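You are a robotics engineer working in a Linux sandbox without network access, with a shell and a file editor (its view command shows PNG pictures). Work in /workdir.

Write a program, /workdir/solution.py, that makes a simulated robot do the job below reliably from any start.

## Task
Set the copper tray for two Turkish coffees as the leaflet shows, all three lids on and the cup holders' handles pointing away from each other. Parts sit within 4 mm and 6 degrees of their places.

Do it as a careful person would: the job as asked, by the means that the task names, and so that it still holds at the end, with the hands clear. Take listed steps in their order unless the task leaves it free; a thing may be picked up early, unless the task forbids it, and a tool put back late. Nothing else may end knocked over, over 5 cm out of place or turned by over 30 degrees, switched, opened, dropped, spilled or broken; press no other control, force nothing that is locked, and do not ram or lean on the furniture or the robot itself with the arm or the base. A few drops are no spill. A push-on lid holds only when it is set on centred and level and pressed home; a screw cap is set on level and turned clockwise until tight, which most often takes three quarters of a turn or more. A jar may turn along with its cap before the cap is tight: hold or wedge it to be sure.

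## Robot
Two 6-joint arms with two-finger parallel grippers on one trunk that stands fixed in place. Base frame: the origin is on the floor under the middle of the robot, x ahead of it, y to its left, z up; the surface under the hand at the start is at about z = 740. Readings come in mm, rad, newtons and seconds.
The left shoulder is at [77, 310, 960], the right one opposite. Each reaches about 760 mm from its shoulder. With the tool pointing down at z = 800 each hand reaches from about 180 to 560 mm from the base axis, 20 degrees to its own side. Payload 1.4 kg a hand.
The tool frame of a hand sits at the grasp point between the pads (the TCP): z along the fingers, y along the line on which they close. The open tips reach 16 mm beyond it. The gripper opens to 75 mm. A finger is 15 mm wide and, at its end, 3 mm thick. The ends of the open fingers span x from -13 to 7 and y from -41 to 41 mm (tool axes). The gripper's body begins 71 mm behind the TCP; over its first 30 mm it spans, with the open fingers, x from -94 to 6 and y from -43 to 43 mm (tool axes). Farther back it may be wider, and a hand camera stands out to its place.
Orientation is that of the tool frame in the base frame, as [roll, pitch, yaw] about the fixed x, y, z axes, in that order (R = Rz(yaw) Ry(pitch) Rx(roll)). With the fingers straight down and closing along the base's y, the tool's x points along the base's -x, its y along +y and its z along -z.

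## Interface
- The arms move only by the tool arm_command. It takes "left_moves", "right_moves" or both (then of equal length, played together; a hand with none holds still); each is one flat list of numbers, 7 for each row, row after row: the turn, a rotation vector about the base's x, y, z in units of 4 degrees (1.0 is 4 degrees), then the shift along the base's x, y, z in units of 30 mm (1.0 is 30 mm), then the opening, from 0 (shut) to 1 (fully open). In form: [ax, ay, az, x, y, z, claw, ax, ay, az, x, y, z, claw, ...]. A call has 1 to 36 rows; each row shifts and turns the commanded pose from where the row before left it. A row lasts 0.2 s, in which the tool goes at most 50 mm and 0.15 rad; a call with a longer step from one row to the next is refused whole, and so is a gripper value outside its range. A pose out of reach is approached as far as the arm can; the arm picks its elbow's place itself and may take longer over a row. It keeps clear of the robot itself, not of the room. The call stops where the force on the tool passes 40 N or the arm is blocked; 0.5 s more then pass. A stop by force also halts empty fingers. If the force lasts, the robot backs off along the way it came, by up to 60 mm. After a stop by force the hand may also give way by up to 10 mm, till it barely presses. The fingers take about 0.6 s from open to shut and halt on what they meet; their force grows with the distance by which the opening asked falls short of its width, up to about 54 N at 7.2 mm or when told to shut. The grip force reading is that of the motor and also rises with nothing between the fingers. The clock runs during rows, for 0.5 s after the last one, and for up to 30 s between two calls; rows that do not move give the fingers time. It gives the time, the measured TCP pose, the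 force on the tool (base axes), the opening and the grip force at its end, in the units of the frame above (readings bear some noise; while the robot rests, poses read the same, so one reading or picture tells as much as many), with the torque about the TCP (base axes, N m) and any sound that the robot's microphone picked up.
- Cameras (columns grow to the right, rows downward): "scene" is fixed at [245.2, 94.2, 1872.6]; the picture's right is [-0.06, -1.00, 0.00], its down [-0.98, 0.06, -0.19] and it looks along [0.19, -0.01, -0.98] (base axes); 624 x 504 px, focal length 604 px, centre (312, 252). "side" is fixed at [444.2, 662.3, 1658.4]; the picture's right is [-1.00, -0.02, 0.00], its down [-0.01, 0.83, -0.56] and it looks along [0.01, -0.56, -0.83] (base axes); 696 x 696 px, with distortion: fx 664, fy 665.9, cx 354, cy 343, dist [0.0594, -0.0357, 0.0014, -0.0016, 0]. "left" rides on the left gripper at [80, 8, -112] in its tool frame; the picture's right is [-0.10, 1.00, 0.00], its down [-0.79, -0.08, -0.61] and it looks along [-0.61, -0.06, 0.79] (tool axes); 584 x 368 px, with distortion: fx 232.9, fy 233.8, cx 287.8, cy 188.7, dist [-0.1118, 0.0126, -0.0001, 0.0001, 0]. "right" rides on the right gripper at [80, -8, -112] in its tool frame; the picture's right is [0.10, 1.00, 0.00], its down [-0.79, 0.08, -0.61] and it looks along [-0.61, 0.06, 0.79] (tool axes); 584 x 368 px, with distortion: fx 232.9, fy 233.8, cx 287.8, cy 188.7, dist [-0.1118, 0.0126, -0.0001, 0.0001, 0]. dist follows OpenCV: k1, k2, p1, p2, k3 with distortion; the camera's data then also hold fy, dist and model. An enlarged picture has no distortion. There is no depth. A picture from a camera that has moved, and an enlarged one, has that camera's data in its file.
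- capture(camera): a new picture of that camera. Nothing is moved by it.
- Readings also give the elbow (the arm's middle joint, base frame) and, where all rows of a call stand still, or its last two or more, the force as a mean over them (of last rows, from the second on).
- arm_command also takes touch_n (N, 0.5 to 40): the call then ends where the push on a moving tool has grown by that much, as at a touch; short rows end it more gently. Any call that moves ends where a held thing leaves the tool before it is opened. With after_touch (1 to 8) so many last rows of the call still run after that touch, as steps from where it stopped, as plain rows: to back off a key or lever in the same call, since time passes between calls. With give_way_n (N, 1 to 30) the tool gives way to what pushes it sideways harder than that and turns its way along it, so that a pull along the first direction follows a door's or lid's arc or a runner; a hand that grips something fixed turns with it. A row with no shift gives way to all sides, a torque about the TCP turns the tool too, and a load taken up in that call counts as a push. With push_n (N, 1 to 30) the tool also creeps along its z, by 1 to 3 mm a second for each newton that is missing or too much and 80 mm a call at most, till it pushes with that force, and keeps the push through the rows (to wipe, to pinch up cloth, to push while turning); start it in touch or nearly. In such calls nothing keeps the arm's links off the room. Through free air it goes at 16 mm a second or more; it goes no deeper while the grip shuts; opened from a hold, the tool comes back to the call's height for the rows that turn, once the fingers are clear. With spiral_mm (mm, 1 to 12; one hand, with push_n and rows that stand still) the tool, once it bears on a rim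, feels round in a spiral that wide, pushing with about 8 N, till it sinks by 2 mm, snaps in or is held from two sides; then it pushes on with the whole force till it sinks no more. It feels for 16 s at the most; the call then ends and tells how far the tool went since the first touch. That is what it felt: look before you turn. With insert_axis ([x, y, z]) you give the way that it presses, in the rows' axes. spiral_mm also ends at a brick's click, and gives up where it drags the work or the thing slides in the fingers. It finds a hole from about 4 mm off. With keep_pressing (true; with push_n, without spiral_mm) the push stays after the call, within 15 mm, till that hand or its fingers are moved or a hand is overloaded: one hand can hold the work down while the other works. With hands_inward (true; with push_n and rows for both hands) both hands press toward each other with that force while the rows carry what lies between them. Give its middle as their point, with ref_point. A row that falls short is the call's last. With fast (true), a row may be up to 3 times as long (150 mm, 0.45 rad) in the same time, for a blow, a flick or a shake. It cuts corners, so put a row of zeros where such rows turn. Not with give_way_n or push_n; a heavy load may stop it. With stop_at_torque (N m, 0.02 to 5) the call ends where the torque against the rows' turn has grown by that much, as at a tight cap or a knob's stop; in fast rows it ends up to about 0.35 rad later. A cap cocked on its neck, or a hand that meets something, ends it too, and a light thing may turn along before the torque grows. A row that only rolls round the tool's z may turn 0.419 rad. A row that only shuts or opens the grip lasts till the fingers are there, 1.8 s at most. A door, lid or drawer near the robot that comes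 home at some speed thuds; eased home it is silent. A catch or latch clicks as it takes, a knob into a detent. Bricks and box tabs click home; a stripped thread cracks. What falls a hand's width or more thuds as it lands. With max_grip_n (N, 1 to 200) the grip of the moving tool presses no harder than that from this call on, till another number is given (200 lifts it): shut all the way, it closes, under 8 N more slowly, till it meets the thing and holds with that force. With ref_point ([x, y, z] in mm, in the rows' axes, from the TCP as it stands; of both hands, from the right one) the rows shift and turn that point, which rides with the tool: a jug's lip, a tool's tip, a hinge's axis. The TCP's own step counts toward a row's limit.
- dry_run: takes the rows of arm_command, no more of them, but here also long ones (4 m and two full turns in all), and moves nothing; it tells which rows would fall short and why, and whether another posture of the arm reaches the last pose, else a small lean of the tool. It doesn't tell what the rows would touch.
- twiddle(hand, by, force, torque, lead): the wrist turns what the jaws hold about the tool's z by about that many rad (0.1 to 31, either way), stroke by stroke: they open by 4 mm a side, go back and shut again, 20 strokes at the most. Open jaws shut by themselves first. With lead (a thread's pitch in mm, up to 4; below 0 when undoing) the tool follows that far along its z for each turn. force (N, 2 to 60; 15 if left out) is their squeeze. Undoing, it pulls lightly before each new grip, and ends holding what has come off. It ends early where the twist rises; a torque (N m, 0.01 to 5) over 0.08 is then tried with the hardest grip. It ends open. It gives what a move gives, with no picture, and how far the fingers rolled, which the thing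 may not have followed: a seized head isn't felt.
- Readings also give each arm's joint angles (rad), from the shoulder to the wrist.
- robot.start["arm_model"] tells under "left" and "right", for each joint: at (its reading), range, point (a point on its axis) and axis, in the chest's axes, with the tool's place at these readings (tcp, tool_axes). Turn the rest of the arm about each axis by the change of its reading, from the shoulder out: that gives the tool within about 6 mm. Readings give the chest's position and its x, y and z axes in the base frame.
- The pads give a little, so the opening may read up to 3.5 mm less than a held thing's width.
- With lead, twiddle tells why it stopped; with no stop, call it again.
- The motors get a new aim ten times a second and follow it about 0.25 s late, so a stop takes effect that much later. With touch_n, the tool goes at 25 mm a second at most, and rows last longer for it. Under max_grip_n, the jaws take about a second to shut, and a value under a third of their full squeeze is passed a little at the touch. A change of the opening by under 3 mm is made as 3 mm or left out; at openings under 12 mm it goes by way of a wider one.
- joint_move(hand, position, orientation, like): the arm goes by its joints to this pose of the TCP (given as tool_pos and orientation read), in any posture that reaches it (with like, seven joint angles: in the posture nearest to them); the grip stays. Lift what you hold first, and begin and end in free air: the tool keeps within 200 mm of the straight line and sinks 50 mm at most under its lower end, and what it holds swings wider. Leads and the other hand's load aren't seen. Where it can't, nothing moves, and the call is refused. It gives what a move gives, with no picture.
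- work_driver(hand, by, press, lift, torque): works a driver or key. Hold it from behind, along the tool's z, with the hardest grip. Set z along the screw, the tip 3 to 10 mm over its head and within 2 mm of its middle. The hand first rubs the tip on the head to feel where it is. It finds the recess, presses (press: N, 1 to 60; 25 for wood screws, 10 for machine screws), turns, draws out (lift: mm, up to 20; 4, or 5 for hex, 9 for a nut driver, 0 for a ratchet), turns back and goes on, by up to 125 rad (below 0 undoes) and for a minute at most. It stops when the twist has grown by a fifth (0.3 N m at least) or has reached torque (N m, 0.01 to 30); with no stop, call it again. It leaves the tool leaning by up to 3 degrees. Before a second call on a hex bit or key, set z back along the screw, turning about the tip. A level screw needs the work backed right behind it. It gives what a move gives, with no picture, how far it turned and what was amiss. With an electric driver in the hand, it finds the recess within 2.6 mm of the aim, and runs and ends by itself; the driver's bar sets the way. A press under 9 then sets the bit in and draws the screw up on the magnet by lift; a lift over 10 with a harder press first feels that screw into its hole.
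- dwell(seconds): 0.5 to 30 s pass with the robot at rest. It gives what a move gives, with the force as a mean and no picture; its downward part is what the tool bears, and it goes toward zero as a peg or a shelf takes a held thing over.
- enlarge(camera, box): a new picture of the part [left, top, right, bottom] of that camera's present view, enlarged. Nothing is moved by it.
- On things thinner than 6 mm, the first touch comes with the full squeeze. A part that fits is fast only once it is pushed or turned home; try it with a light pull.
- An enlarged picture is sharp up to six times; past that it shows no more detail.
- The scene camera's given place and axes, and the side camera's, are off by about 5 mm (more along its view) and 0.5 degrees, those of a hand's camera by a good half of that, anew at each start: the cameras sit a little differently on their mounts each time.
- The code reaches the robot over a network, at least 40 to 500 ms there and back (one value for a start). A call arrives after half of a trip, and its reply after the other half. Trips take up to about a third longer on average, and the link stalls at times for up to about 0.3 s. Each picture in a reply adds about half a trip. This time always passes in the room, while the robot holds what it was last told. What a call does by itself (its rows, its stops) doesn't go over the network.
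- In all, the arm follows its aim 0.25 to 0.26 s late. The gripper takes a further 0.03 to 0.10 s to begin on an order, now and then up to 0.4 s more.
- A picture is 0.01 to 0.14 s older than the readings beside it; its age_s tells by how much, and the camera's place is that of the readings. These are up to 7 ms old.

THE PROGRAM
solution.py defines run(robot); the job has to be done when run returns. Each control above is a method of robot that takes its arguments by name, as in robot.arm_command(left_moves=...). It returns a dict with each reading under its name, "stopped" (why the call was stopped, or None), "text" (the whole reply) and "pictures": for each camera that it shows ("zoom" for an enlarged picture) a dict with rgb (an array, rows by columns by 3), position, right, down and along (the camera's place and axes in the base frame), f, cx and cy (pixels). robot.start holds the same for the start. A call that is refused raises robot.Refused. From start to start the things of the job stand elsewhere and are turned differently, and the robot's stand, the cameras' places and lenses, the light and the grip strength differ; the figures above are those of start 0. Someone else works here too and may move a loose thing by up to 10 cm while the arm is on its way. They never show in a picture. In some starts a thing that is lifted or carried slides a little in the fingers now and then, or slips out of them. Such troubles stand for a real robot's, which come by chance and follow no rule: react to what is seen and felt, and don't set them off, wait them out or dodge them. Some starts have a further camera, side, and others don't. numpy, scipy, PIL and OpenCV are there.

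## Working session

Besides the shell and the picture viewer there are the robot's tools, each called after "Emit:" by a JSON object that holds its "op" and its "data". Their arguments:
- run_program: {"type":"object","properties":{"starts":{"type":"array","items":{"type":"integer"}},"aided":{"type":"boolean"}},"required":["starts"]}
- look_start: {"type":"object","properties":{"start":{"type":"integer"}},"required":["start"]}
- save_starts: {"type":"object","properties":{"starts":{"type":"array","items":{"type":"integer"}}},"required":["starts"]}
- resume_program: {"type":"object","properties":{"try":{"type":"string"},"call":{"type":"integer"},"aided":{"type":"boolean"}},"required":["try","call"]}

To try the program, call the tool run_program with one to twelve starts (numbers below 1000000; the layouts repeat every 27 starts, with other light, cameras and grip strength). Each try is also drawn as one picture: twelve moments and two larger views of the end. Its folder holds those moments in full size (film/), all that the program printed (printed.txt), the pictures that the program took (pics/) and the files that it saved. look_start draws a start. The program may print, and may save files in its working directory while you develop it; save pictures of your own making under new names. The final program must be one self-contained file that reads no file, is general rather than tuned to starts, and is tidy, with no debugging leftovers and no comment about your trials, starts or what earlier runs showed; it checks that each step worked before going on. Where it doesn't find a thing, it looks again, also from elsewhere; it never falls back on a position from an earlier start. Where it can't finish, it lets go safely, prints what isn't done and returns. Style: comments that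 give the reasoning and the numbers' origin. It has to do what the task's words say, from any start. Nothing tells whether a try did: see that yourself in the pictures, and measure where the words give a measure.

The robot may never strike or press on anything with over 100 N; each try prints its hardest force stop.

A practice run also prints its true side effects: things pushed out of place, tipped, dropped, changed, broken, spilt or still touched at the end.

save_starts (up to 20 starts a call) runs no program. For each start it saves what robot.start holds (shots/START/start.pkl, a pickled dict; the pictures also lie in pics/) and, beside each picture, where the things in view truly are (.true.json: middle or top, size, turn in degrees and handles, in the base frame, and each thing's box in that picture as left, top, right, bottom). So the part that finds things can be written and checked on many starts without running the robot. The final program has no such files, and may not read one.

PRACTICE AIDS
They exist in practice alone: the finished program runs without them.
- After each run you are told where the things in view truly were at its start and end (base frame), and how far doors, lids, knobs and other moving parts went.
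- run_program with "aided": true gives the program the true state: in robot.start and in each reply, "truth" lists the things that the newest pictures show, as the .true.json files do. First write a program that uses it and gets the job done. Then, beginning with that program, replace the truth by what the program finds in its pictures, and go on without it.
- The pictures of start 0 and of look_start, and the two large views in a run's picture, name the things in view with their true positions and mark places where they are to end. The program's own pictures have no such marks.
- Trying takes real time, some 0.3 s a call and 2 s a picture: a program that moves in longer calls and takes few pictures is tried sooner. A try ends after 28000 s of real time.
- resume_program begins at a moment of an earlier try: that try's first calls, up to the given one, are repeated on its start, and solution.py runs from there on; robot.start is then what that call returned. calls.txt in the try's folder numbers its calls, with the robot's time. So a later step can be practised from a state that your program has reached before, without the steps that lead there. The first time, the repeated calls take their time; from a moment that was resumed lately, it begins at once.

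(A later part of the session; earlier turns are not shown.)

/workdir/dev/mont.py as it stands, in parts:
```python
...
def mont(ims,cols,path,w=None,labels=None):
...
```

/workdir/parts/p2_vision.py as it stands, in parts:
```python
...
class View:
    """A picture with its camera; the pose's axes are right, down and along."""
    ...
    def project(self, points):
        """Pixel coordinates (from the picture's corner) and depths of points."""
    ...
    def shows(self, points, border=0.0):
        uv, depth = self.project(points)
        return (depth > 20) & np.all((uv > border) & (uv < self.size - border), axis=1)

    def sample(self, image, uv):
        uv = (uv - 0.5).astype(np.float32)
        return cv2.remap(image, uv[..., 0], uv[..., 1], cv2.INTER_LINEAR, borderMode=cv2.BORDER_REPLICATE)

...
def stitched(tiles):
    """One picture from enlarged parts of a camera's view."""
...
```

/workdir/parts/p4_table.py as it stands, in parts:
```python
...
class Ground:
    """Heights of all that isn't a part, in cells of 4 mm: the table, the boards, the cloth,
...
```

```bash
cd /workdir && cat parts/p4_table.py dev/core.py dev/build.py dev/t11.py dev/lib0.py
```

```text
# ------------------------------------------------------------------ the map of the table

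PARTS = {BOWL: 1, BOWL_LID: 1, GLASS: 2, SAUCER: 2, HOLDER: 2, CUP: 2, CUP_LID: 2}     # from the leaflet
FOUND = 0.5          # a part in plain view scores 0.65 to 0.95, its outline on other things under 0.45


class Ground:
    """Heights of all that isn't a part, in cells of 4 mm: the table, the boards, the cloth,
    the leaflet and the robot's own bench."""

    cell, corner, shape = 4.0, np.array([60.0, -800.0]), (235, 400)

    def __init__(self, view):
        self.x, self.y = (np.indices(self.shape) + 0.5) * self.cell + self.corner[:, None, None]
        points = np.c_[self.x.ravel(), self.y.ravel(), np.full(self.x.size, TABLE + BOARD / 2)]
        uv = view.project(points)[0].reshape(*self.shape, 2)
        shown = view.shows(points, 3).reshape(self.shape)
        data = view.sample(cv2.blur(view.data, (5, 5)), uv)
        # Hues count from the wood's, which fills most of the middle of the table.
        middle = shown & (self.x > 200) & (self.x < 700) & (np.abs(self.y) < 500)
        green = np.where(shown, np.percentile(data[middle, 1], 55) - data[..., 1], 0)
        cloth = cv2.morphologyEx(np.uint8(green > 1.15), cv2.MORPH_OPEN, np.ones((5, 5)))
        cloth = cv2.morphologyEx(cloth, cv2.MORPH_CLOSE, np.ones((7, 7)))
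        self.heights = np.full(self.shape, TABLE, np.float32)
        teal = np.where(shown & (cloth == 0), np.clip(green / 0.2 - 1.8, -1, 1), 0).astype(np.float32)
        for _ in range(2):
            board = self.find_board(teal)
            self.heights[board] = TABLE + BOARD
            teal[board] = -1
        # The heap of cloth is up to 100 mm high and falls off toward its border.
        inside = cv2.distanceTransform(cv2.dilate(cloth, np.ones((3, 3))), cv2.DIST_L2, 3) * self.cell
        self.heights = np.maximum(self.heights, TABLE + np.minimum(2.5 * inside, 100))
        self.heights = np.maximum(self.heights, TABLE + self.find_leaflet(view, uv, shown & (cloth == 0)))
        self.heights[self.x < 168] = 880                  # the bench that the arms stand on
        self.levels = np.arange(TABLE + 2, 1040, self.cell)
        self.aside = np.array([cv2.distanceTransform(np.uint8(self.heights < z), cv2.DIST_L2, 3)
                               for z in self.levels]) * self.cell - self.cell / 2
        step = cv2.morphologyEx(self.heights.astype(np.float32), cv2.MORPH_GRADIENT, np.ones((2, 2)))
        self.level_for = cv2.distanceTransform(np.uint8(step < 1), cv2.DIST_L2, 3) * self.cell

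    def find_board(self, teal):
        """The cells of the rectangle of 220 by 290 mm that holds the most teal and has the least round it."""
        best, area = 0.25, np.zeros(self.shape, bool)
        u, v = (np.indices((101, 101)) - 50) * self.cell
        for yaw in np.radians(np.arange(0, 180, 1.5)):
            def beyond(u, v):
                return np.maximum(np.abs(u * math.cos(yaw) + v * math.sin(yaw)) - 145,
                                  np.abs(v * math.cos(yaw) - u * math.sin(yaw)) - 110)
            d = beyond(u, v)
            kernel = np.clip(-d / 3, -1, 1) * (d < 12) * np.where(d < -12, 0.2, 1)
            scores = cv2.filter2D(teal, -1, np.float32(kernel / np.abs(kernel).sum()), borderType=cv2.BORDER_CONSTANT)
            at = np.unravel_index(scores.argmax(), self.shape)
            if scores[at] > best:
                best, area = scores[at], beyond(self.x - self.x[at], self.y - self.y[at]) < 0
        return area

    def find_leaflet(self, view, uv, shown):
        """Heights of the leaflet: the one large patch of fine print.  It leans back by 37 degrees
        from its lower edge, which lies up to 40 mm before the print."""
        strokes = cv2.morphologyEx(np.ascontiguousarray(view.data[..., 0]), cv2.MORPH_BLACKHAT, np.ones((5, 5)))
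        strokes = view.sample(cv2.dilate(np.float32(strokes > 0.25), np.ones((5, 5))), uv)
        behind = shown & (self.x > 600) & (cv2.dilate(self.heights, np.ones((9, 9))) < TABLE + 1)
        dense = np.uint8(cv2.blur(strokes * behind, (21, 21)) > 0.15)
        count, labels, stats, _ = cv2.connectedComponentsWithStats(cv2.morphologyEx(dense, cv2.MORPH_OPEN, np.ones((9, 31))))
        if count < 2:
            return 0
        patch = labels == 1 + stats[1:, cv2.CC_STAT_AREA].argmax()
        front = np.percentile(self.x[patch], 2)
        sides = self.y[patch & (self.x < front + 100)]
        across = (self.y > sides.min() - 25) & (self.y < sides.max() + 25)
        return np.clip((self.x - front + 25) / math.tan(math.radians(37)), 0, 280) * across

    def index(self, points):
        cells = ((np.asarray(points)[..., :2] - self.corner) / self.cell).astype(np.intp)
        return np.clip(cells[..., 0], 0, self.shape[0] - 1), np.clip(cells[..., 1], 0, self.shape[1] - 1)

    def distance(self, points):
        i, j = self.index(points)
        level = np.clip((points[..., 2] - TABLE) / self.cell, 0, len(self.levels) - 1).astype(np.intp)
        above = points[..., 2] - self.heights[i, j]
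        return np.where(above < 0, above, np.minimum(above, self.aside[level, i, j]))

    def support(self, point, radius):
        """The height that a foot of this radius stands on, and whether that is sure to be level."""
        at = self.index(point)
        if self.level_for[at] > radius + 6 and self.heights[at] < TABLE + BOARD + 1:
            return float(self.heights[at]), True
        return TABLE + BOARD / 2, False


def find_tray(view, screens=()):
    """The tray in the scene picture.  Its rim gives the place; the rings tell which way round."""
    top = view.facing(np.array([480.0, 50.0, TABLE + 8]), 480, 0.5, along=-UP)
    finder, guesses = Finder(top), []
    for yaw in np.radians(np.arange(0, 180, 3)):
        rows = Thing(TRAY, Pose([480, 50, TABLE], about_z(yaw))).edges(top.pose.p, 2.5)
        score, shift = finder.best(rows[rows[:, 9] == PLAIN], 95)[0]
        guesses.append((score, yaw, top.ray_to(top.size / 2 + shift, TABLE + 8)))
    trays = []
    for _, yaw, point in sorted(guesses, key=lambda g: -g[0])[:3]:
        for flip in (0, math.pi):
            tray = Thing(TRAY, Pose([*point[:2], TABLE], about_z(yaw + flip)))
            fit([view], [tray], [loose(tray, 8, 0.1, 0.05, 4)], [8, 5, 3, 2], screens)
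            trays.append(tray)
    return max(trays, key=lambda tray: tray.score + tray.gold)


def turn_to_handle(views, holder, screens):
    """Turns a holder about its axis till the handle lies on the picture's."""
    start, scores = holder.pose, []
    angles = np.radians(np.arange(0, 360, 5))
    for angle in angles:
        holder.pose = start * Pose(R=about_z(angle))
        rows = holder.edges(views[0].pose.p, 3.0, screens, handle_only=True)
        rows = rows[views[0].shows(rows[:, :3], 3)]
        _, offset, strength, _ = views[0].measure(rows, 3.0) if len(rows) else (0, np.zeros((0, 1)), 0, 0)
        scores.append((strength * np.exp(-0.5 * (offset / 1.5) ** 2)).max(axis=1).sum() / (len(rows) + 6))
    holder.pose = start * Pose(R=about_z(angles[np.argmax(scores)]))


def attitudes(shape, upright):
    """(azimuth, tilt) to look for: standing, also on a board's edge; or every other way to rest."""
    if upright:
        return [(0.0, 0.0)] + [(a, math.radians(18)) for a in np.arange(6) * math.pi / 3]
    return [(a, tilt) for tilt in {round(t * 5) / 5 for t in shape.rests if t > 0.5}
            for a in (np.arange(30) * math.pi / 15 if tilt < 3 else [0.0])]


class Table:
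    """Where the tray and the parts are believed to be."""

    def __init__(self, ground, tray):
        self.ground, self.tray, self.parts = ground, tray, []

    @property
    def things(self):
        return [self.tray] + self.parts

    def missing(self):
        return [shape for shape, count in PARTS.items() if sum(p.shape is shape for p in self.parts) < count]

    def on_tray(self, point, margin=0.0):
        return bool(np.all(np.abs(self.tray.pose.into(point)[:2]) < TRAY.half + margin))

    def support(self, point, radius):
        if self.on_tray(point, radius):
            return TABLE + TRAY.floor + 2, False
        return self.ground.support(point, radius)

    def rest(self, view, part, screens):
        """Fits a part that rests on something.  A far camera can't tell its height, so the part is
        slid along the line of sight till it touches what the map has under it."""
        for reaches in ([5, 3], [2.5, 2]):
            height, level = self.support(part.pose.p if part.tilt < 35 else part.middle, part.shape.foot)
            part.flat = level and part.tilt < 8
            ray = part.middle - view.pose.p
            part.pose = part.pose.shifted(ray * (height + part.shape.drop(part.pose.R) - part.pose.p[2]) / ray[2])
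            if part.flat:
                part.pose = part.pose.turned(swing(part.pose.axis, UP), part.middle)
                part.pose.p[2] = height
            freedom = loose(part, 5, 0.2, 0.2) if part.flat else loose(part, 5, 1.5, 10)
            fit([view], [part], [freedom], reaches, screens, with_handle=False)

    def search(self, view, upright, screens=(), area=((220, 860), (-640, 720))):
        """Looks for the missing parts in a picture, patch by patch, and adds those that it finds."""
        shapes, guesses = self.missing(), []
        # Within 3.5 degrees of a patch's middle a part looks much the same.
        half = 0.06 * (view.pose.p[2] - TABLE) + 12
        for x in np.arange(area[0][0] + half, area[0][1] + half, 2 * half):
            for y in np.arange(area[1][0] + half, area[1][1] + half, 2 * half):
                point = np.array([x, y, TABLE + 30])
                if not view.shows(point + half * np.array([[1, 1, 0], [1, -1, 0], [-1, 1, 0], [-1, -1, 0]]), 8).any():
                    continue
                finder = Finder(view.facing(point, 1.25 * half + 54, 1.0))
                for shape in shapes:
                    for azimuth, tilt in attitudes(shape, upright):
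                        pose = shape.resting(point, TABLE + BOARD / 2, azimuth, tilt)
                        pose = pose.shifted(point - pose.out(shape.middle))
                        rows = Thing(shape, pose).edges(view.pose.p, 5.0, with_handle=False)
                        height = shape.resting(point, TABLE + BOARD / 2, azimuth, tilt).out(shape.middle)[2]
                        for score, shift in finder.best(rows, 54, 2):
                            middle = finder.view.ray_to(finder.view.size / 2 + shift, height)
                            if score > 0.15 and view.shows(middle, 10)[0] and self.ground.distance(middle) > -25:
                                guesses.append((score, Thing(shape, pose.shifted(middle - point))))
        self.accept(view, guesses, list(screens))

    def accept(self, view, guesses, screens):
        """Fits the best guesses of each shape, and gives each spot to the shape that fits it best."""
        tried = []
        for _, part in sorted(guesses, key=lambda guess: -guess[0]):
            same = [t for t in tried if t.shape is part.shape]
            if (len(same) < 14 and not self.taken(part, view)
                    and sum(np.linalg.norm(t.middle - part.middle) < 20 for t in same) < 3):
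                self.rest(view, part, self.parts + screens)
                tried.append(part)
        for part in sorted(tried, key=lambda t: -(t.score + t.gold)):
            if min(part.score, part.gold) > FOUND and part.shape in self.missing() and not self.taken(part, view):
                if part.shape is HOLDER:
                    turn_to_handle([view], part, self.parts + screens)
                self.parts.append(part)

    def taken(self, part, view):
        """Whether a known part, or one of the tray's gold rings, shows where this one is guessed."""
        if any(np.linalg.norm(p.middle - part.middle) < 0.7 * (p.shape.radius + part.shape.radius) for p in self.parts):
            return True
        ray = unit(part.pose.out(part.shape.height * UP) - view.pose.p)
        rings = self.tray.pose.out([(x, y, TRAY.ring_z) for x, y, _ in TRAY.rings.values()])
        return bool(np.linalg.norm(np.cross(rings - view.pose.p, ray), axis=1).min() < 5)
import sys,pickle,glob,time; sys.path.insert(0,'/workdir/dev')
import build as _b
for _f in sorted(glob.glob('/workdir/parts/p*.py')): exec(compile(open(_f).read(),_f,'exec'),globals())
from mont import mont
np.set_printoptions(precision=2,suppress=True,linewidth=170)
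NAMES={'metal saucer':SAUCER,'cup holder':HOLDER,'porcelain cup':CUP,'small cup lid':CUP_LID,'small water glass':GLASS,'footed sweet bowl':BOWL,'large sweet lid':BOWL_LID,'copper coffee tray':TRAY}
def from_truth(t):
    sh=NAMES[t['name']]; R=about_z(np.radians(t['yaw'])); c=np.array(t['centre'])
    if sh is TRAY: return Thing(sh,Pose([c[0],c[1],740],R))
    if sh is HOLDER: c=c-R[:,0]*9.5
    return Thing(sh,Pose(c-[0,0,sh.height/2] if t['tilt'] else [c[0],c[1],t['foot_top_z'][0]],R))
def draw(view,things,screens=(),k=1,step=2.0,im=None):
    im=cv2.resize(view.rgb,None,fx=k,fy=k,interpolation=cv2.INTER_CUBIC) if im is None else im
    for t in things:
        rows=t.edges(view.pose.p,step,screens)
        if not len(rows): continue
        uv,n,sc,_=view.across(rows); uv=uv+n*(rows[:,10]*sc*(rows[:,9]==PLAIN))[:,None]
        for (u,v),kind,ok in zip(uv*k,rows[:,9],view.shows(rows[:,:3])):
            if ok: cv2.circle(im,(int((u-.5)*16),int((v-.5)*16)),14,[(0,255,0),(0,0,255),(255,0,255)][int(kind)],-1,cv2.LINE_AA,4)
    return im
import glob,sys
def source(upto=None):
    return ''.join(open(f).read() for f in sorted(glob.glob('/workdir/parts/p*.py')) if upto is None or f.split('/')[-1]<upto)
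if __name__=='__main__':
    s=source(); open('/workdir/solution.py','w').write(s); print(len(s.splitlines()),'lines')
from core import *
def report(table,truth):
    out=[]
    for t in truth:
        if t['name'] not in NAMES: continue
        c=[p for p in table.things if p.shape is NAMES[t['name']]]; tt=from_truth(t)
        p=min(c,key=lambda p:np.linalg.norm(p.middle-tt.middle)) if c else None
        if p is None or np.linalg.norm(p.middle-tt.middle)>35: out.append(f"!!MISSING {t['name']} {t['centre']} tilt {t['tilt']}"); continue
        e=p.middle-tt.middle
        if p.shape is TRAY: e0=e
        out.append(f"{p.shape.name} {np.round(e-e0*(p.shape is not TRAY)).astype(int).tolist()} {p.score:.2f}/{p.gold:.2f}"+(f" T{p.tilt:.0f}/{t['tilt']}" if p.tilt>1 or t['tilt'] else '')+(f" y{np.degrees(wrap(p.pose.yaw-tt.pose.yaw)):.0f}" if p.shape in(TRAY,HOLDER) else ''))
    print('  '+'; '.join(out))
if __name__=='__main__':
  ims=[]
  for d in sorted(glob.glob('/workdir/runs/00[67]_start*')):
    o=pickle.load(open(d+'/out.pkl','rb')); t0=time.time(); v=View(stitched(o['tiles'])); g=Ground(v); t1=time.time()
    table=Table(g,find_tray(v)); t2=time.time(); table.search(v,True); t3=time.time()
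    m=table.missing()
    if m: table.search(v,False)
    print(d[-7:],'%.1f %.1f %.1f %.1f'%(t1-t0,t2-t1,t3-t2,time.time()-t3),[s.name for s in m]); report(table,o['truth2'])
    P=np.c_[g.x.ravel(),g.y.ravel(),0*g.x.ravel()+744]; im=v.sample(v.rgb,v.project(P)[0].reshape(*g.shape,2))
    for z,c in ((744,(255,0,0)),(760,(0,0,255))): cv2.drawContours(im,cv2.findContours(np.uint8(g.heights>z),cv2.RETR_LIST,cv2.CHAIN_APPROX_NONE)[0],-1,c,1)
    ims.append(im[::-1,::-1])
  mont(ims,4,'/workdir/pics/a.png')
import numpy as np, cv2, math
from scipy.spatial.transform import Rotation as Rot
np.set_printoptions(precision=2,suppress=True,linewidth=160)
def rpy(o): return Rot.from_euler('xyz',o).as_matrix()
def rv(v): return Rot.from_rotvec(v).as_matrix()
def lean(az,tilt):
    az,tilt=np.radians(az),np.radians(tilt)
    return rv([0,0,az])@rv([0,-tilt,0])@np.diag([-1.,1,-1])
class Arm:
    def __init__(s,robot,side):
        s.robot,s.side=robot,side; s.read(robot.start); s.cp,s.cR=s.p.copy(),s.R.copy(); s.claw=1.0
    def read(s,r):
        s.r=r; s.p=np.array(r[s.side+'_tool_pos']); s.R=rpy(r[s.side+'_orientation']); s.gap=r[s.side+'_finger_gap']; s.F=np.array(r[s.side+'_contact_force']); s.q=np.array(r[s.side+'_joint angles'])
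    def go(s,p=None,R=None,claw=None,step=30,turn=.1,still=0,**kw):
        p=s.cp if p is None else np.array(p,float); R=s.cR if R is None else R
        if claw is not None: s.claw=claw
        w=Rot.from_matrix(R@s.cR.T).as_rotvec(); d=p-s.cp
        n=max(1,math.ceil(np.linalg.norm(d)/step),math.ceil(np.linalg.norm(w)/turn))
        rows=[[*(np.degrees(w)/4/n),*(d/30/n),s.claw]]*n+[[0]*6+[s.claw]]*still
        for i in range(0,len(rows),36):
            r=s.robot.arm_command(**{s.side+'_moves':[float(x) for row in rows[i:i+36] for x in row]},**kw)
            if r['stopped']: break
        s.read(r); s.cp,s.cR=p,R
        if r['stopped']: print('STOPPED',r['stopped']); s.cp,s.cR=s.p.copy(),s.R.copy()
        return r
    def show(s,tag=''):
        print(tag,s.side,'t',s.r['clock'],'p',s.p,'err',s.p-s.cp,'rot',np.degrees(Rot.from_matrix(s.R@s.cR.T).as_rotvec()),'F',s.F,'gap',s.gap,'grip',s.r[s.side+'_grasp_force'])
def project(pic,P):
    P=np.atleast_2d(P)-pic['position']; z=P@pic['along']; x=P@pic['right']/z; y=P@pic['down']/z
    if 'dist' in pic:
        k1,k2,p1,p2,k3=pic['dist']; r2=x*x+y*y; k=1+k1*r2+k2*r2*r2+k3*r2**3
        x,y=x*k+2*p1*x*y+p2*(r2+2*x*x),y*k+p1*(r2+2*y*y)+2*p2*x*y
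    return np.c_[pic['cx']+pic['f']*x,pic['cy']+pic.get('fy',pic['f'])*y]
def zoom(robot,cam,pic,P,half):
    u,v=project(pic,P)[0]; H,W=pic['rgb'].shape[:2]
    d=(np.array(P)-pic['position'])@pic['along']; h=half*pic['f']/d; w=h*W/H
    box=[max(0,u-w),max(0,v-h),min(W,u+w),min(H,v+h)]
    r=robot.enlarge(camera=cam,box=[int(round(b)) for b in box]); return r['pictures']['zoom']
```

View /workdir/start0/pics/000_scene.png

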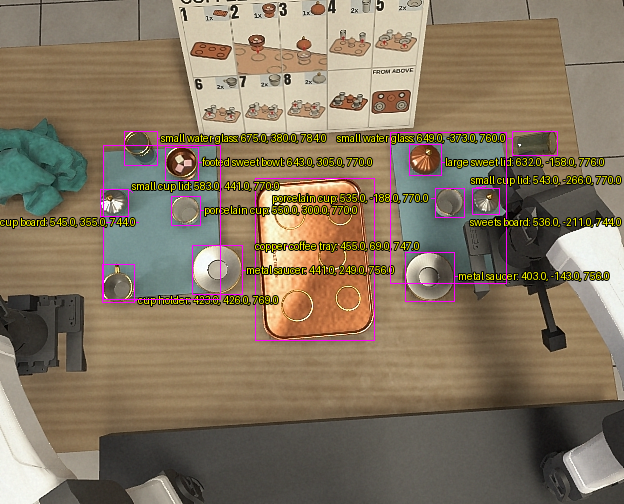

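```bash
cd /workdir && cat dev/mont.py dev/t8.py dev/t7.py; ls runs runs/007_start10 runs/008_start2; python - <<'E'
import pickle
o=pickle.load(open('runs/007_start10/out.pkl','rb'))
def d(o,i=0):
    if isinstance(o,dict):
        if 'rgb' in o: print(' '*i,'pic',o['rgb'].shape,o['f']); return
        for k,v in list(o.items())[:10]:
            print(' '*i,k); d(v,i+2)
    elif isinstance(o,(list,tuple)): 
        print(' '*i,'list',len(o)); 
        if len(o): d(o[0],i+2)
    else: print(' '*i,str(o)[:80])
for k,v in o.items(): print(k,type(v),len(v))
print(o['truth2'])
E
```

```text
import cv2,numpy as np
def mont(ims,cols,path,w=None,labels=None):
    if w: ims=[cv2.resize(i,(w,int(i.shape[0]*w/i.shape[1])),interpolation=cv2.INTER_AREA) for i in ims]
    H=max(i.shape[0] for i in ims);W=max(i.shape[1] for i in ims); rows=-(-len(ims)//cols)
    o=np.zeros((rows*H,cols*W,3),np.uint8)
    for k,i in enumerate(ims):
        y,x=k//cols*H,k%cols*W; o[y:y+i.shape[0],x:x+i.shape[1]]=i
        if labels: cv2.putText(o,str(labels[k]),(x+4,y+16),0,.5,(255,0,255),1,cv2.LINE_AA)
    cv2.imwrite(path,o[:,:,::-1])
from core import *
def tool(r,side): return Pose(r[side+'_tool_pos'],Rotation.from_euler('xyz',r[side+'_orientation']).as_matrix())
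class Fing:
    def __init__(s,g): s.g=g; s.pose=Pose()
    def edges(s,eye,step,screens=(),with_handle=True):
        rows=[]
        for k in(-1,1):
            for line,n in ((LINE[[3,2,1]],(0,-1,0)),(LINE[[4,5,6]],(0,1,0)),(LINE[[1,0]],(0,0,1))):
                if n[1]<0 and s.g<20: continue
                p,t=along_line((line+[0,s.g/2,0])*[1,k,1],step/(4 if n[2] else 1)); rows.append(edge_rows(p,t,0*p+np.array(n)*[1,k,1],PLAIN,0))
        return np.vstack(rows)
LINE=np.array([(10.7,2,7.3),(10.3,0,7.25),(0,0,7.25),(-28,0,-27),(10.7,2.7,6.5),(10.7,7.7,-19.4),(10.7,18,-42)])
DS=[]
for d in sorted(glob.glob('/workdir/runs/007_start*')):
    o=pickle.load(open(d+'/out.pkl','rb'))
    for sd in ('left','right'):
        V=[]
        for side,r,full,zs in o['fingers']:
            if side==sd:
                g=r[side+'_finger_gap']
                v=View(zs[0]); v.pose=tool(r,side).inverse()*v.pose; V.append((v,g))
        DS.append((d[-2:]+sd,V))
ims=[]
for n,V in DS:
    out=[]
    for v,g in V[1:]:
        best=None; p0=v.pose
        for dz in(-10,-5,0,5):
          for dy in (-3,3):
            v.pose=p0.shifted(v.pose.R[:,2]*-dz+[0,dy,0]); f=Fing(g); fit([v],[f],[Freedom([v],v.pose.p,6,6,.3,.3)],[6,3,1.5,.8,.6],step=1.5)
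            if best is None or f.score>best[0]: best=(f.score,v.pose)
        v.pose=best[1]; out.append(f'{best[0]:.2f} {v.pose.p-p0.p} {np.degrees(turn_of(v.pose.R@p0.R.T))}')
    print(n,*out); ims.append(draw(v,[f]))
mont(ims[:6],3,'/workdir/pics/a.png')
from scipy.optimize import least_squares
SEG=[(3,2,-1),(2,1,-1),(4,5,1),(5,6,1),(1,0,0)]
obs=[]; X0=[]
for i,(n,V) in enumerate(DS):
    v0=V[2][0]; P=v0.pose
    oo=pickle.load(open(glob.glob(f'/workdir/runs/007_start{n[:2]}')[0]+'/out.pkl','rb')); ff=[e for e in oo['fingers'] if e[0]==n[2:]]
    nom=[tool(e[1],e[0]).inverse()*View(e[3][0]).pose for e in ff]; X0.append(P.p-nom[2].p)
    for j,(v,g) in enumerate(V):
        C=P*nom[2].inverse(); v.pose=C*nom[j]
        for k in(-1,1):
            for si,(a,b,s) in enumerate(SEG):
                if s<0 and g<20: continue
                line=(LINE[[a,b]]+[0,g/2,0])*[1,k,1]; p,t=along_line(line,2.0 if s else .5)
                rows=edge_rows(p,t,0*p+([0,s*k,0] if s else [0,0,1]),PLAIN,0); rows=rows[v.shows(p,5)]
                if not len(rows): continue
                side,off,st,px=v.measure(rows,1.2); ok=st[:,0]>.8
                if ok.sum(): obs.append((i,v,nom[j],g,k,a,b,v.project(rows[ok,:3]+side[ok]*off[ok,:1])[0]))
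def line_of(x):
    A,B,z=x[0],x[1],x[2]
    return np.array([(A,2,z+x[3]),(A,0,z),(B,0,z),(x[4],0,-27),(A+.4,x[5],z-.7),(A+.4,x[6],x[7]),(A+.4,x[8],-42)])
def res(x):
    L=line_of(x); T=x[9:].reshape(-1,6); out=[]
    for i,v,nom,g,k,a,b,uv in obs:
        v.pose=Pose(nom.p+T[i,:3],turn(T[i,3:]/57.3)@nom.R); e=v.project((L[[a,b]]+[0,g/2,0])*[1,k,1])[0]; d=unit(e[1]-e[0])
        out.append(((uv-e[0])@[d[1],-d[0]])/.6)
    return np.r_[np.concatenate(out),(T/[3,2,3.5,.2,.2,.2]).ravel()]
X0=np.array(X0); m=X0.mean(0)*[1,0,1]
r=least_squares(res,np.r_[10.3-m[0],-m[0],7.25-m[2],0,-28-m[0],2.7,7.7,-19.4-m[2],20,np.c_[X0-m,0*X0].ravel()],loss='soft_l1')
print(line_of(r.x)); print(r.x[9:].reshape(-1,6)); print(np.median(abs(r.fun))*.6)
from core import *
FITS=pickle.load(open('fits.pkl','rb'))
data=[(k,View(z),Thing(TRAY,Pose(p,R)),from_truth(t).pose) for k,d,z,t,p,R,s,g in FITS if 'tray' in t['name'] and s>0.45]
def setp(x):
    TRAY.rings={'bowl':(0,x[0],x[1]),'glass-':(-x[2],x[3],x[4]),'glass+':(x[2],x[3],x[4]),'saucer-':(-x[5],x[6],x[7]),'saucer+':(x[5],x[6],x[7])}
    TRAY.half=np.array(x[8:10]); TRAY.corner=x[10]; TRAY.ring_z=x[11]
x=np.array([35,25.3,82,56,22.3,87,-39,28.2,150,102.5,33,4.5]); N=len(x)
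for it in range(6):
    A=np.zeros((N,N)); b=np.zeros(N); sc=[]
    for kind,v,th,p0 in data:
        setp(x); fit([v],[th],[loose(th,10,8,.7 if kind=='scene' else 3,4)],[3,2,1.2],step=2); sc.append((th.score,th.gold))
        rows=th.edges(v.pose.p,2); ok=v.shows(rows[:,:3],5); rows=rows[ok]; reach=3 if it<3 else 1.5
        side,off,st,px=v.measure(rows,reach)
        k=np.argmax(st*np.exp(-.5*(off/(reach*.7))**2),1); off=off[np.arange(len(k)),k]; st=st[np.arange(len(k)),k]
        noise=np.hypot(.6*px,np.where(rows[:,9]==PLAIN,.3,.1)); w=st**2/noise**2/(1+(off/(noise*(4 if it<3 else 1.5)))**2)/4
        P=th.pose.into(rows[:,:3]); s=side@th.pose.R; n=rows[:,6:9]@th.pose.R; J=np.zeros((len(rows),N)); sr=(s*n).sum(1); sg=np.sign(P[:,0])
        for i in range(len(rows)):
            if rows[i,9]==WIRE:
                J[i,11]=s[i,2]
                if abs(P[i,0])<40: J[i,0:2]=s[i,1],sr[i]
                else: o=2 if P[i,1]>10 else 5; J[i,o:o+3]=s[i,0]*sg[i],s[i,1],sr[i]
            else:
                J[i,8]=s[i,0]*sg[i]; J[i,9]=s[i,1]*np.sign(P[i,1]); J[i,10]=sr[i]*(1-abs(n[i,0])-abs(n[i,1]))
        K=np.c_[side,np.cross(rows[:,:3]-th.middle,side)]
        spread=np.r_[30,30,30,np.radians([.6,.6,30] if kind=='scene' else [3,3,30])]
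        H=K.T@(K*w[:,None])+np.diag(spread**-2.); h=K.T@(w*off); h[3:]+=turn_of(swing(th.pose.axis,UP))/spread[3:]**2
        u=np.r_[unit(th.middle-v.pose.p),0,0,0]; sd=8 if kind=='scene' else 10; H+=np.outer(u,u)/sd**2; h+=u*(u[:3]@(p0.p-th.pose.p))/sd**2
        B=J.T@(K*w[:,None]); Hi=np.linalg.inv(H); A+=J.T@(J*w[:,None])-B@Hi@B.T; b+=J.T@(w*off)-B@Hi@h
    x+=np.linalg.solve(A+np.eye(N)*.01,b); print(x,np.mean(sc,0))
print(np.sqrt(np.diag(np.linalg.inv(A))))
setp(x)
mont([draw(v,[th],k=1.5) for k,v,th,_ in data if k=='hand'][:4],2,'/workdir/pics/a.png')
o=pickle.load(open('/workdir/runs/007_start29/out.pkl','rb'))
mont([cv2.resize(e[3][0]['rgb'],None,fx=1.5,fy=1.5) for e in o['fingers'] if e[0]=='left']+[cv2.resize(o['fingers'][2][2]['rgb'],None,fx=1.5,fy=1.5)],2,'/workdir/pics/b.png')
runs:
003_start9
004_start2
005_start2
006_start0
006_start1
006_start3
006_start9
007_start10
007_start16
007_start22
007_start29
007_start34
007_start45
008_start2
008_start29
009_start2
010_start2

runs/007_start10:
calls.txt
film
film.png
out.pkl
pics
printed.txt
solution.py

runs/008_start2:
calls.txt
film
film.png
out.pkl
pics
printed.txt
solution.py
start <class 'dict'> 24
scene <class 'dict'> 9
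truth2 <class 'list'> 13
tiles <class 'list'> 9
zooms <class 'list'> 13
hand <class 'list'> 0
fingers <class 'list'> 6
close <class 'list'> 13
grip <class 'list'> 2
[{'name': 'copper coffee tray', 'centre': [505.0, 65.0, 747.0], 'size': [300.0, 205.0, 14.0], 'yaw': -90.0, 'tilt': 0, 'foot_top_z': [740.0, 754.0]}, {'name': 'metal saucer', 'centre': [453.0, 301.0, 756.0], 'size': [90.0, 90.0, 16.0], 'yaw': -87.0, 'tilt': 0, 'foot_top_z': [748.0, 763.0]}, {'name': 'cup holder', 'centre': [444.0, 428.0, 769.0], 'size': [72.0, 53.0, 42.0], 'yaw': -138.0, 'tilt': 0, 'foot_top_z': [748.0, 790.0]}, {'name': 'porcelain cup', 'centre': [565.0, 279.0, 770.0], 'size': [51.0, 51.0, 45.0], 'yaw': -87.0, 'tilt': 0, 'foot_top_z': [748.0, 793.0]}, {'name': 'small cup lid', 'centre': [564.0, 454.0, 770.0], 'size': [51.0, 51.0, 45.0], 'yaw': -77.0, 'tilt': 0, 'foot_top_z': [748.0, 793.0]}, {'name': 'small water glass', 'centre': [639.0, 463.0, 784.0], 'size': [46.0, 46.0, 72.0], 'yaw': 171.0, 'tilt': 0, 'foot_top_z': [748.0, 820.0]}, {'name': 'metal saucer', 'centre': [423.0, -209.0, 756.0], 'size': [90.0, 90.0, 16.0], 'yaw': -5.0, 'tilt': 0, 'foot_top_z': [748.0, 763.0]}, {'name': 'cup holder', 'centre': [418.0, -299.0, 769.0], 'size': [72.0, 53.0, 42.0], 'yaw': -178.0, 'tilt': 0, 'foot_top_z': [748.0, 790.0]}, {'name': 'porcelain cup', 'centre': [549.0, -145.0, 770.0], 'size': [51.0, 51.0, 45.0], 'yaw': -70.0, 'tilt': 0, 'foot_top_z': [748.0, 793.0]}, {'name': 'small cup lid', 'centre': [529.0, -246.0, 770.0], 'size': [51.0, 51.0, 45.0], 'yaw': -15.0, 'tilt': 0, 'foot_top_z': [748.0, 793.0]}, {'name': 'small water glass', 'centre': [650.0, -245.0, 784.0], 'size': [46.0, 46.0, 72.0], 'yaw': -85.0, 'tilt': 0, 'foot_top_z': [748.0, 820.0]}, {'name': 'footed sweet bowl', 'centre': [599.0, 366.0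, 770.0], 'size': [59.0, 59.0, 44.0], 'yaw': 29.0, 'tilt': 0, 'foot_top_z': [748.0, 792.0]}, {'name': 'large sweet lid', 'centre': [639.0, -134.0, 776.0], 'size': [61.0, 61.0, 56.0], 'yaw': -5.0, 'tilt': 0, 'foot_top_z': [748.0, 804.0]}]
```

```bash
cd /workdir/dev && rm -f fits.pkl && cat > t12.py <<'E'
from core import *
ims=[]
for d in sorted(glob.glob('/workdir/runs/00[67]_start*')):
    o=pickle.load(open(d+'/out.pkl','rb')); view=View(stitched(o['tiles']))
    g=Ground.__new__(Ground); self=g
    self.x, self.y = (np.indices(self.shape) + 0.5) * self.cell + self.corner[:, None, None]
    points = np.c_[self.x.ravel(), self.y.ravel(), np.full(self.x.size, TABLE + BOARD / 2)]
    uv = view.project(points)[0].reshape(*self.shape, 2)
    shown = view.shows(points, 3).reshape(self.shape)
    data = view.sample(cv2.blur(view.data, (5, 5)), uv)
    middle = shown & (self.x > 200) & (self.x < 700) & (np.abs(self.y) < 500)
    green = np.where(shown, np.percentile(data[middle, 1], 55) - data[..., 1], 0)
    strokes = cv2.morphologyEx(np.ascontiguousarray(view.data[..., 0]), cv2.MORPH_BLACKHAT, np.ones((7, 7)))
    s=view.sample(cv2.dilate(strokes,np.ones((5,5))),uv)
    im=view.sample(view.rgb,uv)
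    gi=cv2.applyColorMap(np.uint8(np.clip(green/1.5,0,1)*255),cv2.COLORMAP_JET)[...,::-1]
    si=cv2.applyColorMap(np.uint8(np.clip(s/0.6,0,1)*255),cv2.COLORMAP_JET)[...,::-1]
    ims+= [np.hstack([im[::-1,::-1],gi[::-1,::-1],si[::-1,::-1]])]
mont(ims[4:],1,'/workdir/pics/a.png')
E
python t12.py
```

```text
(no output)
```

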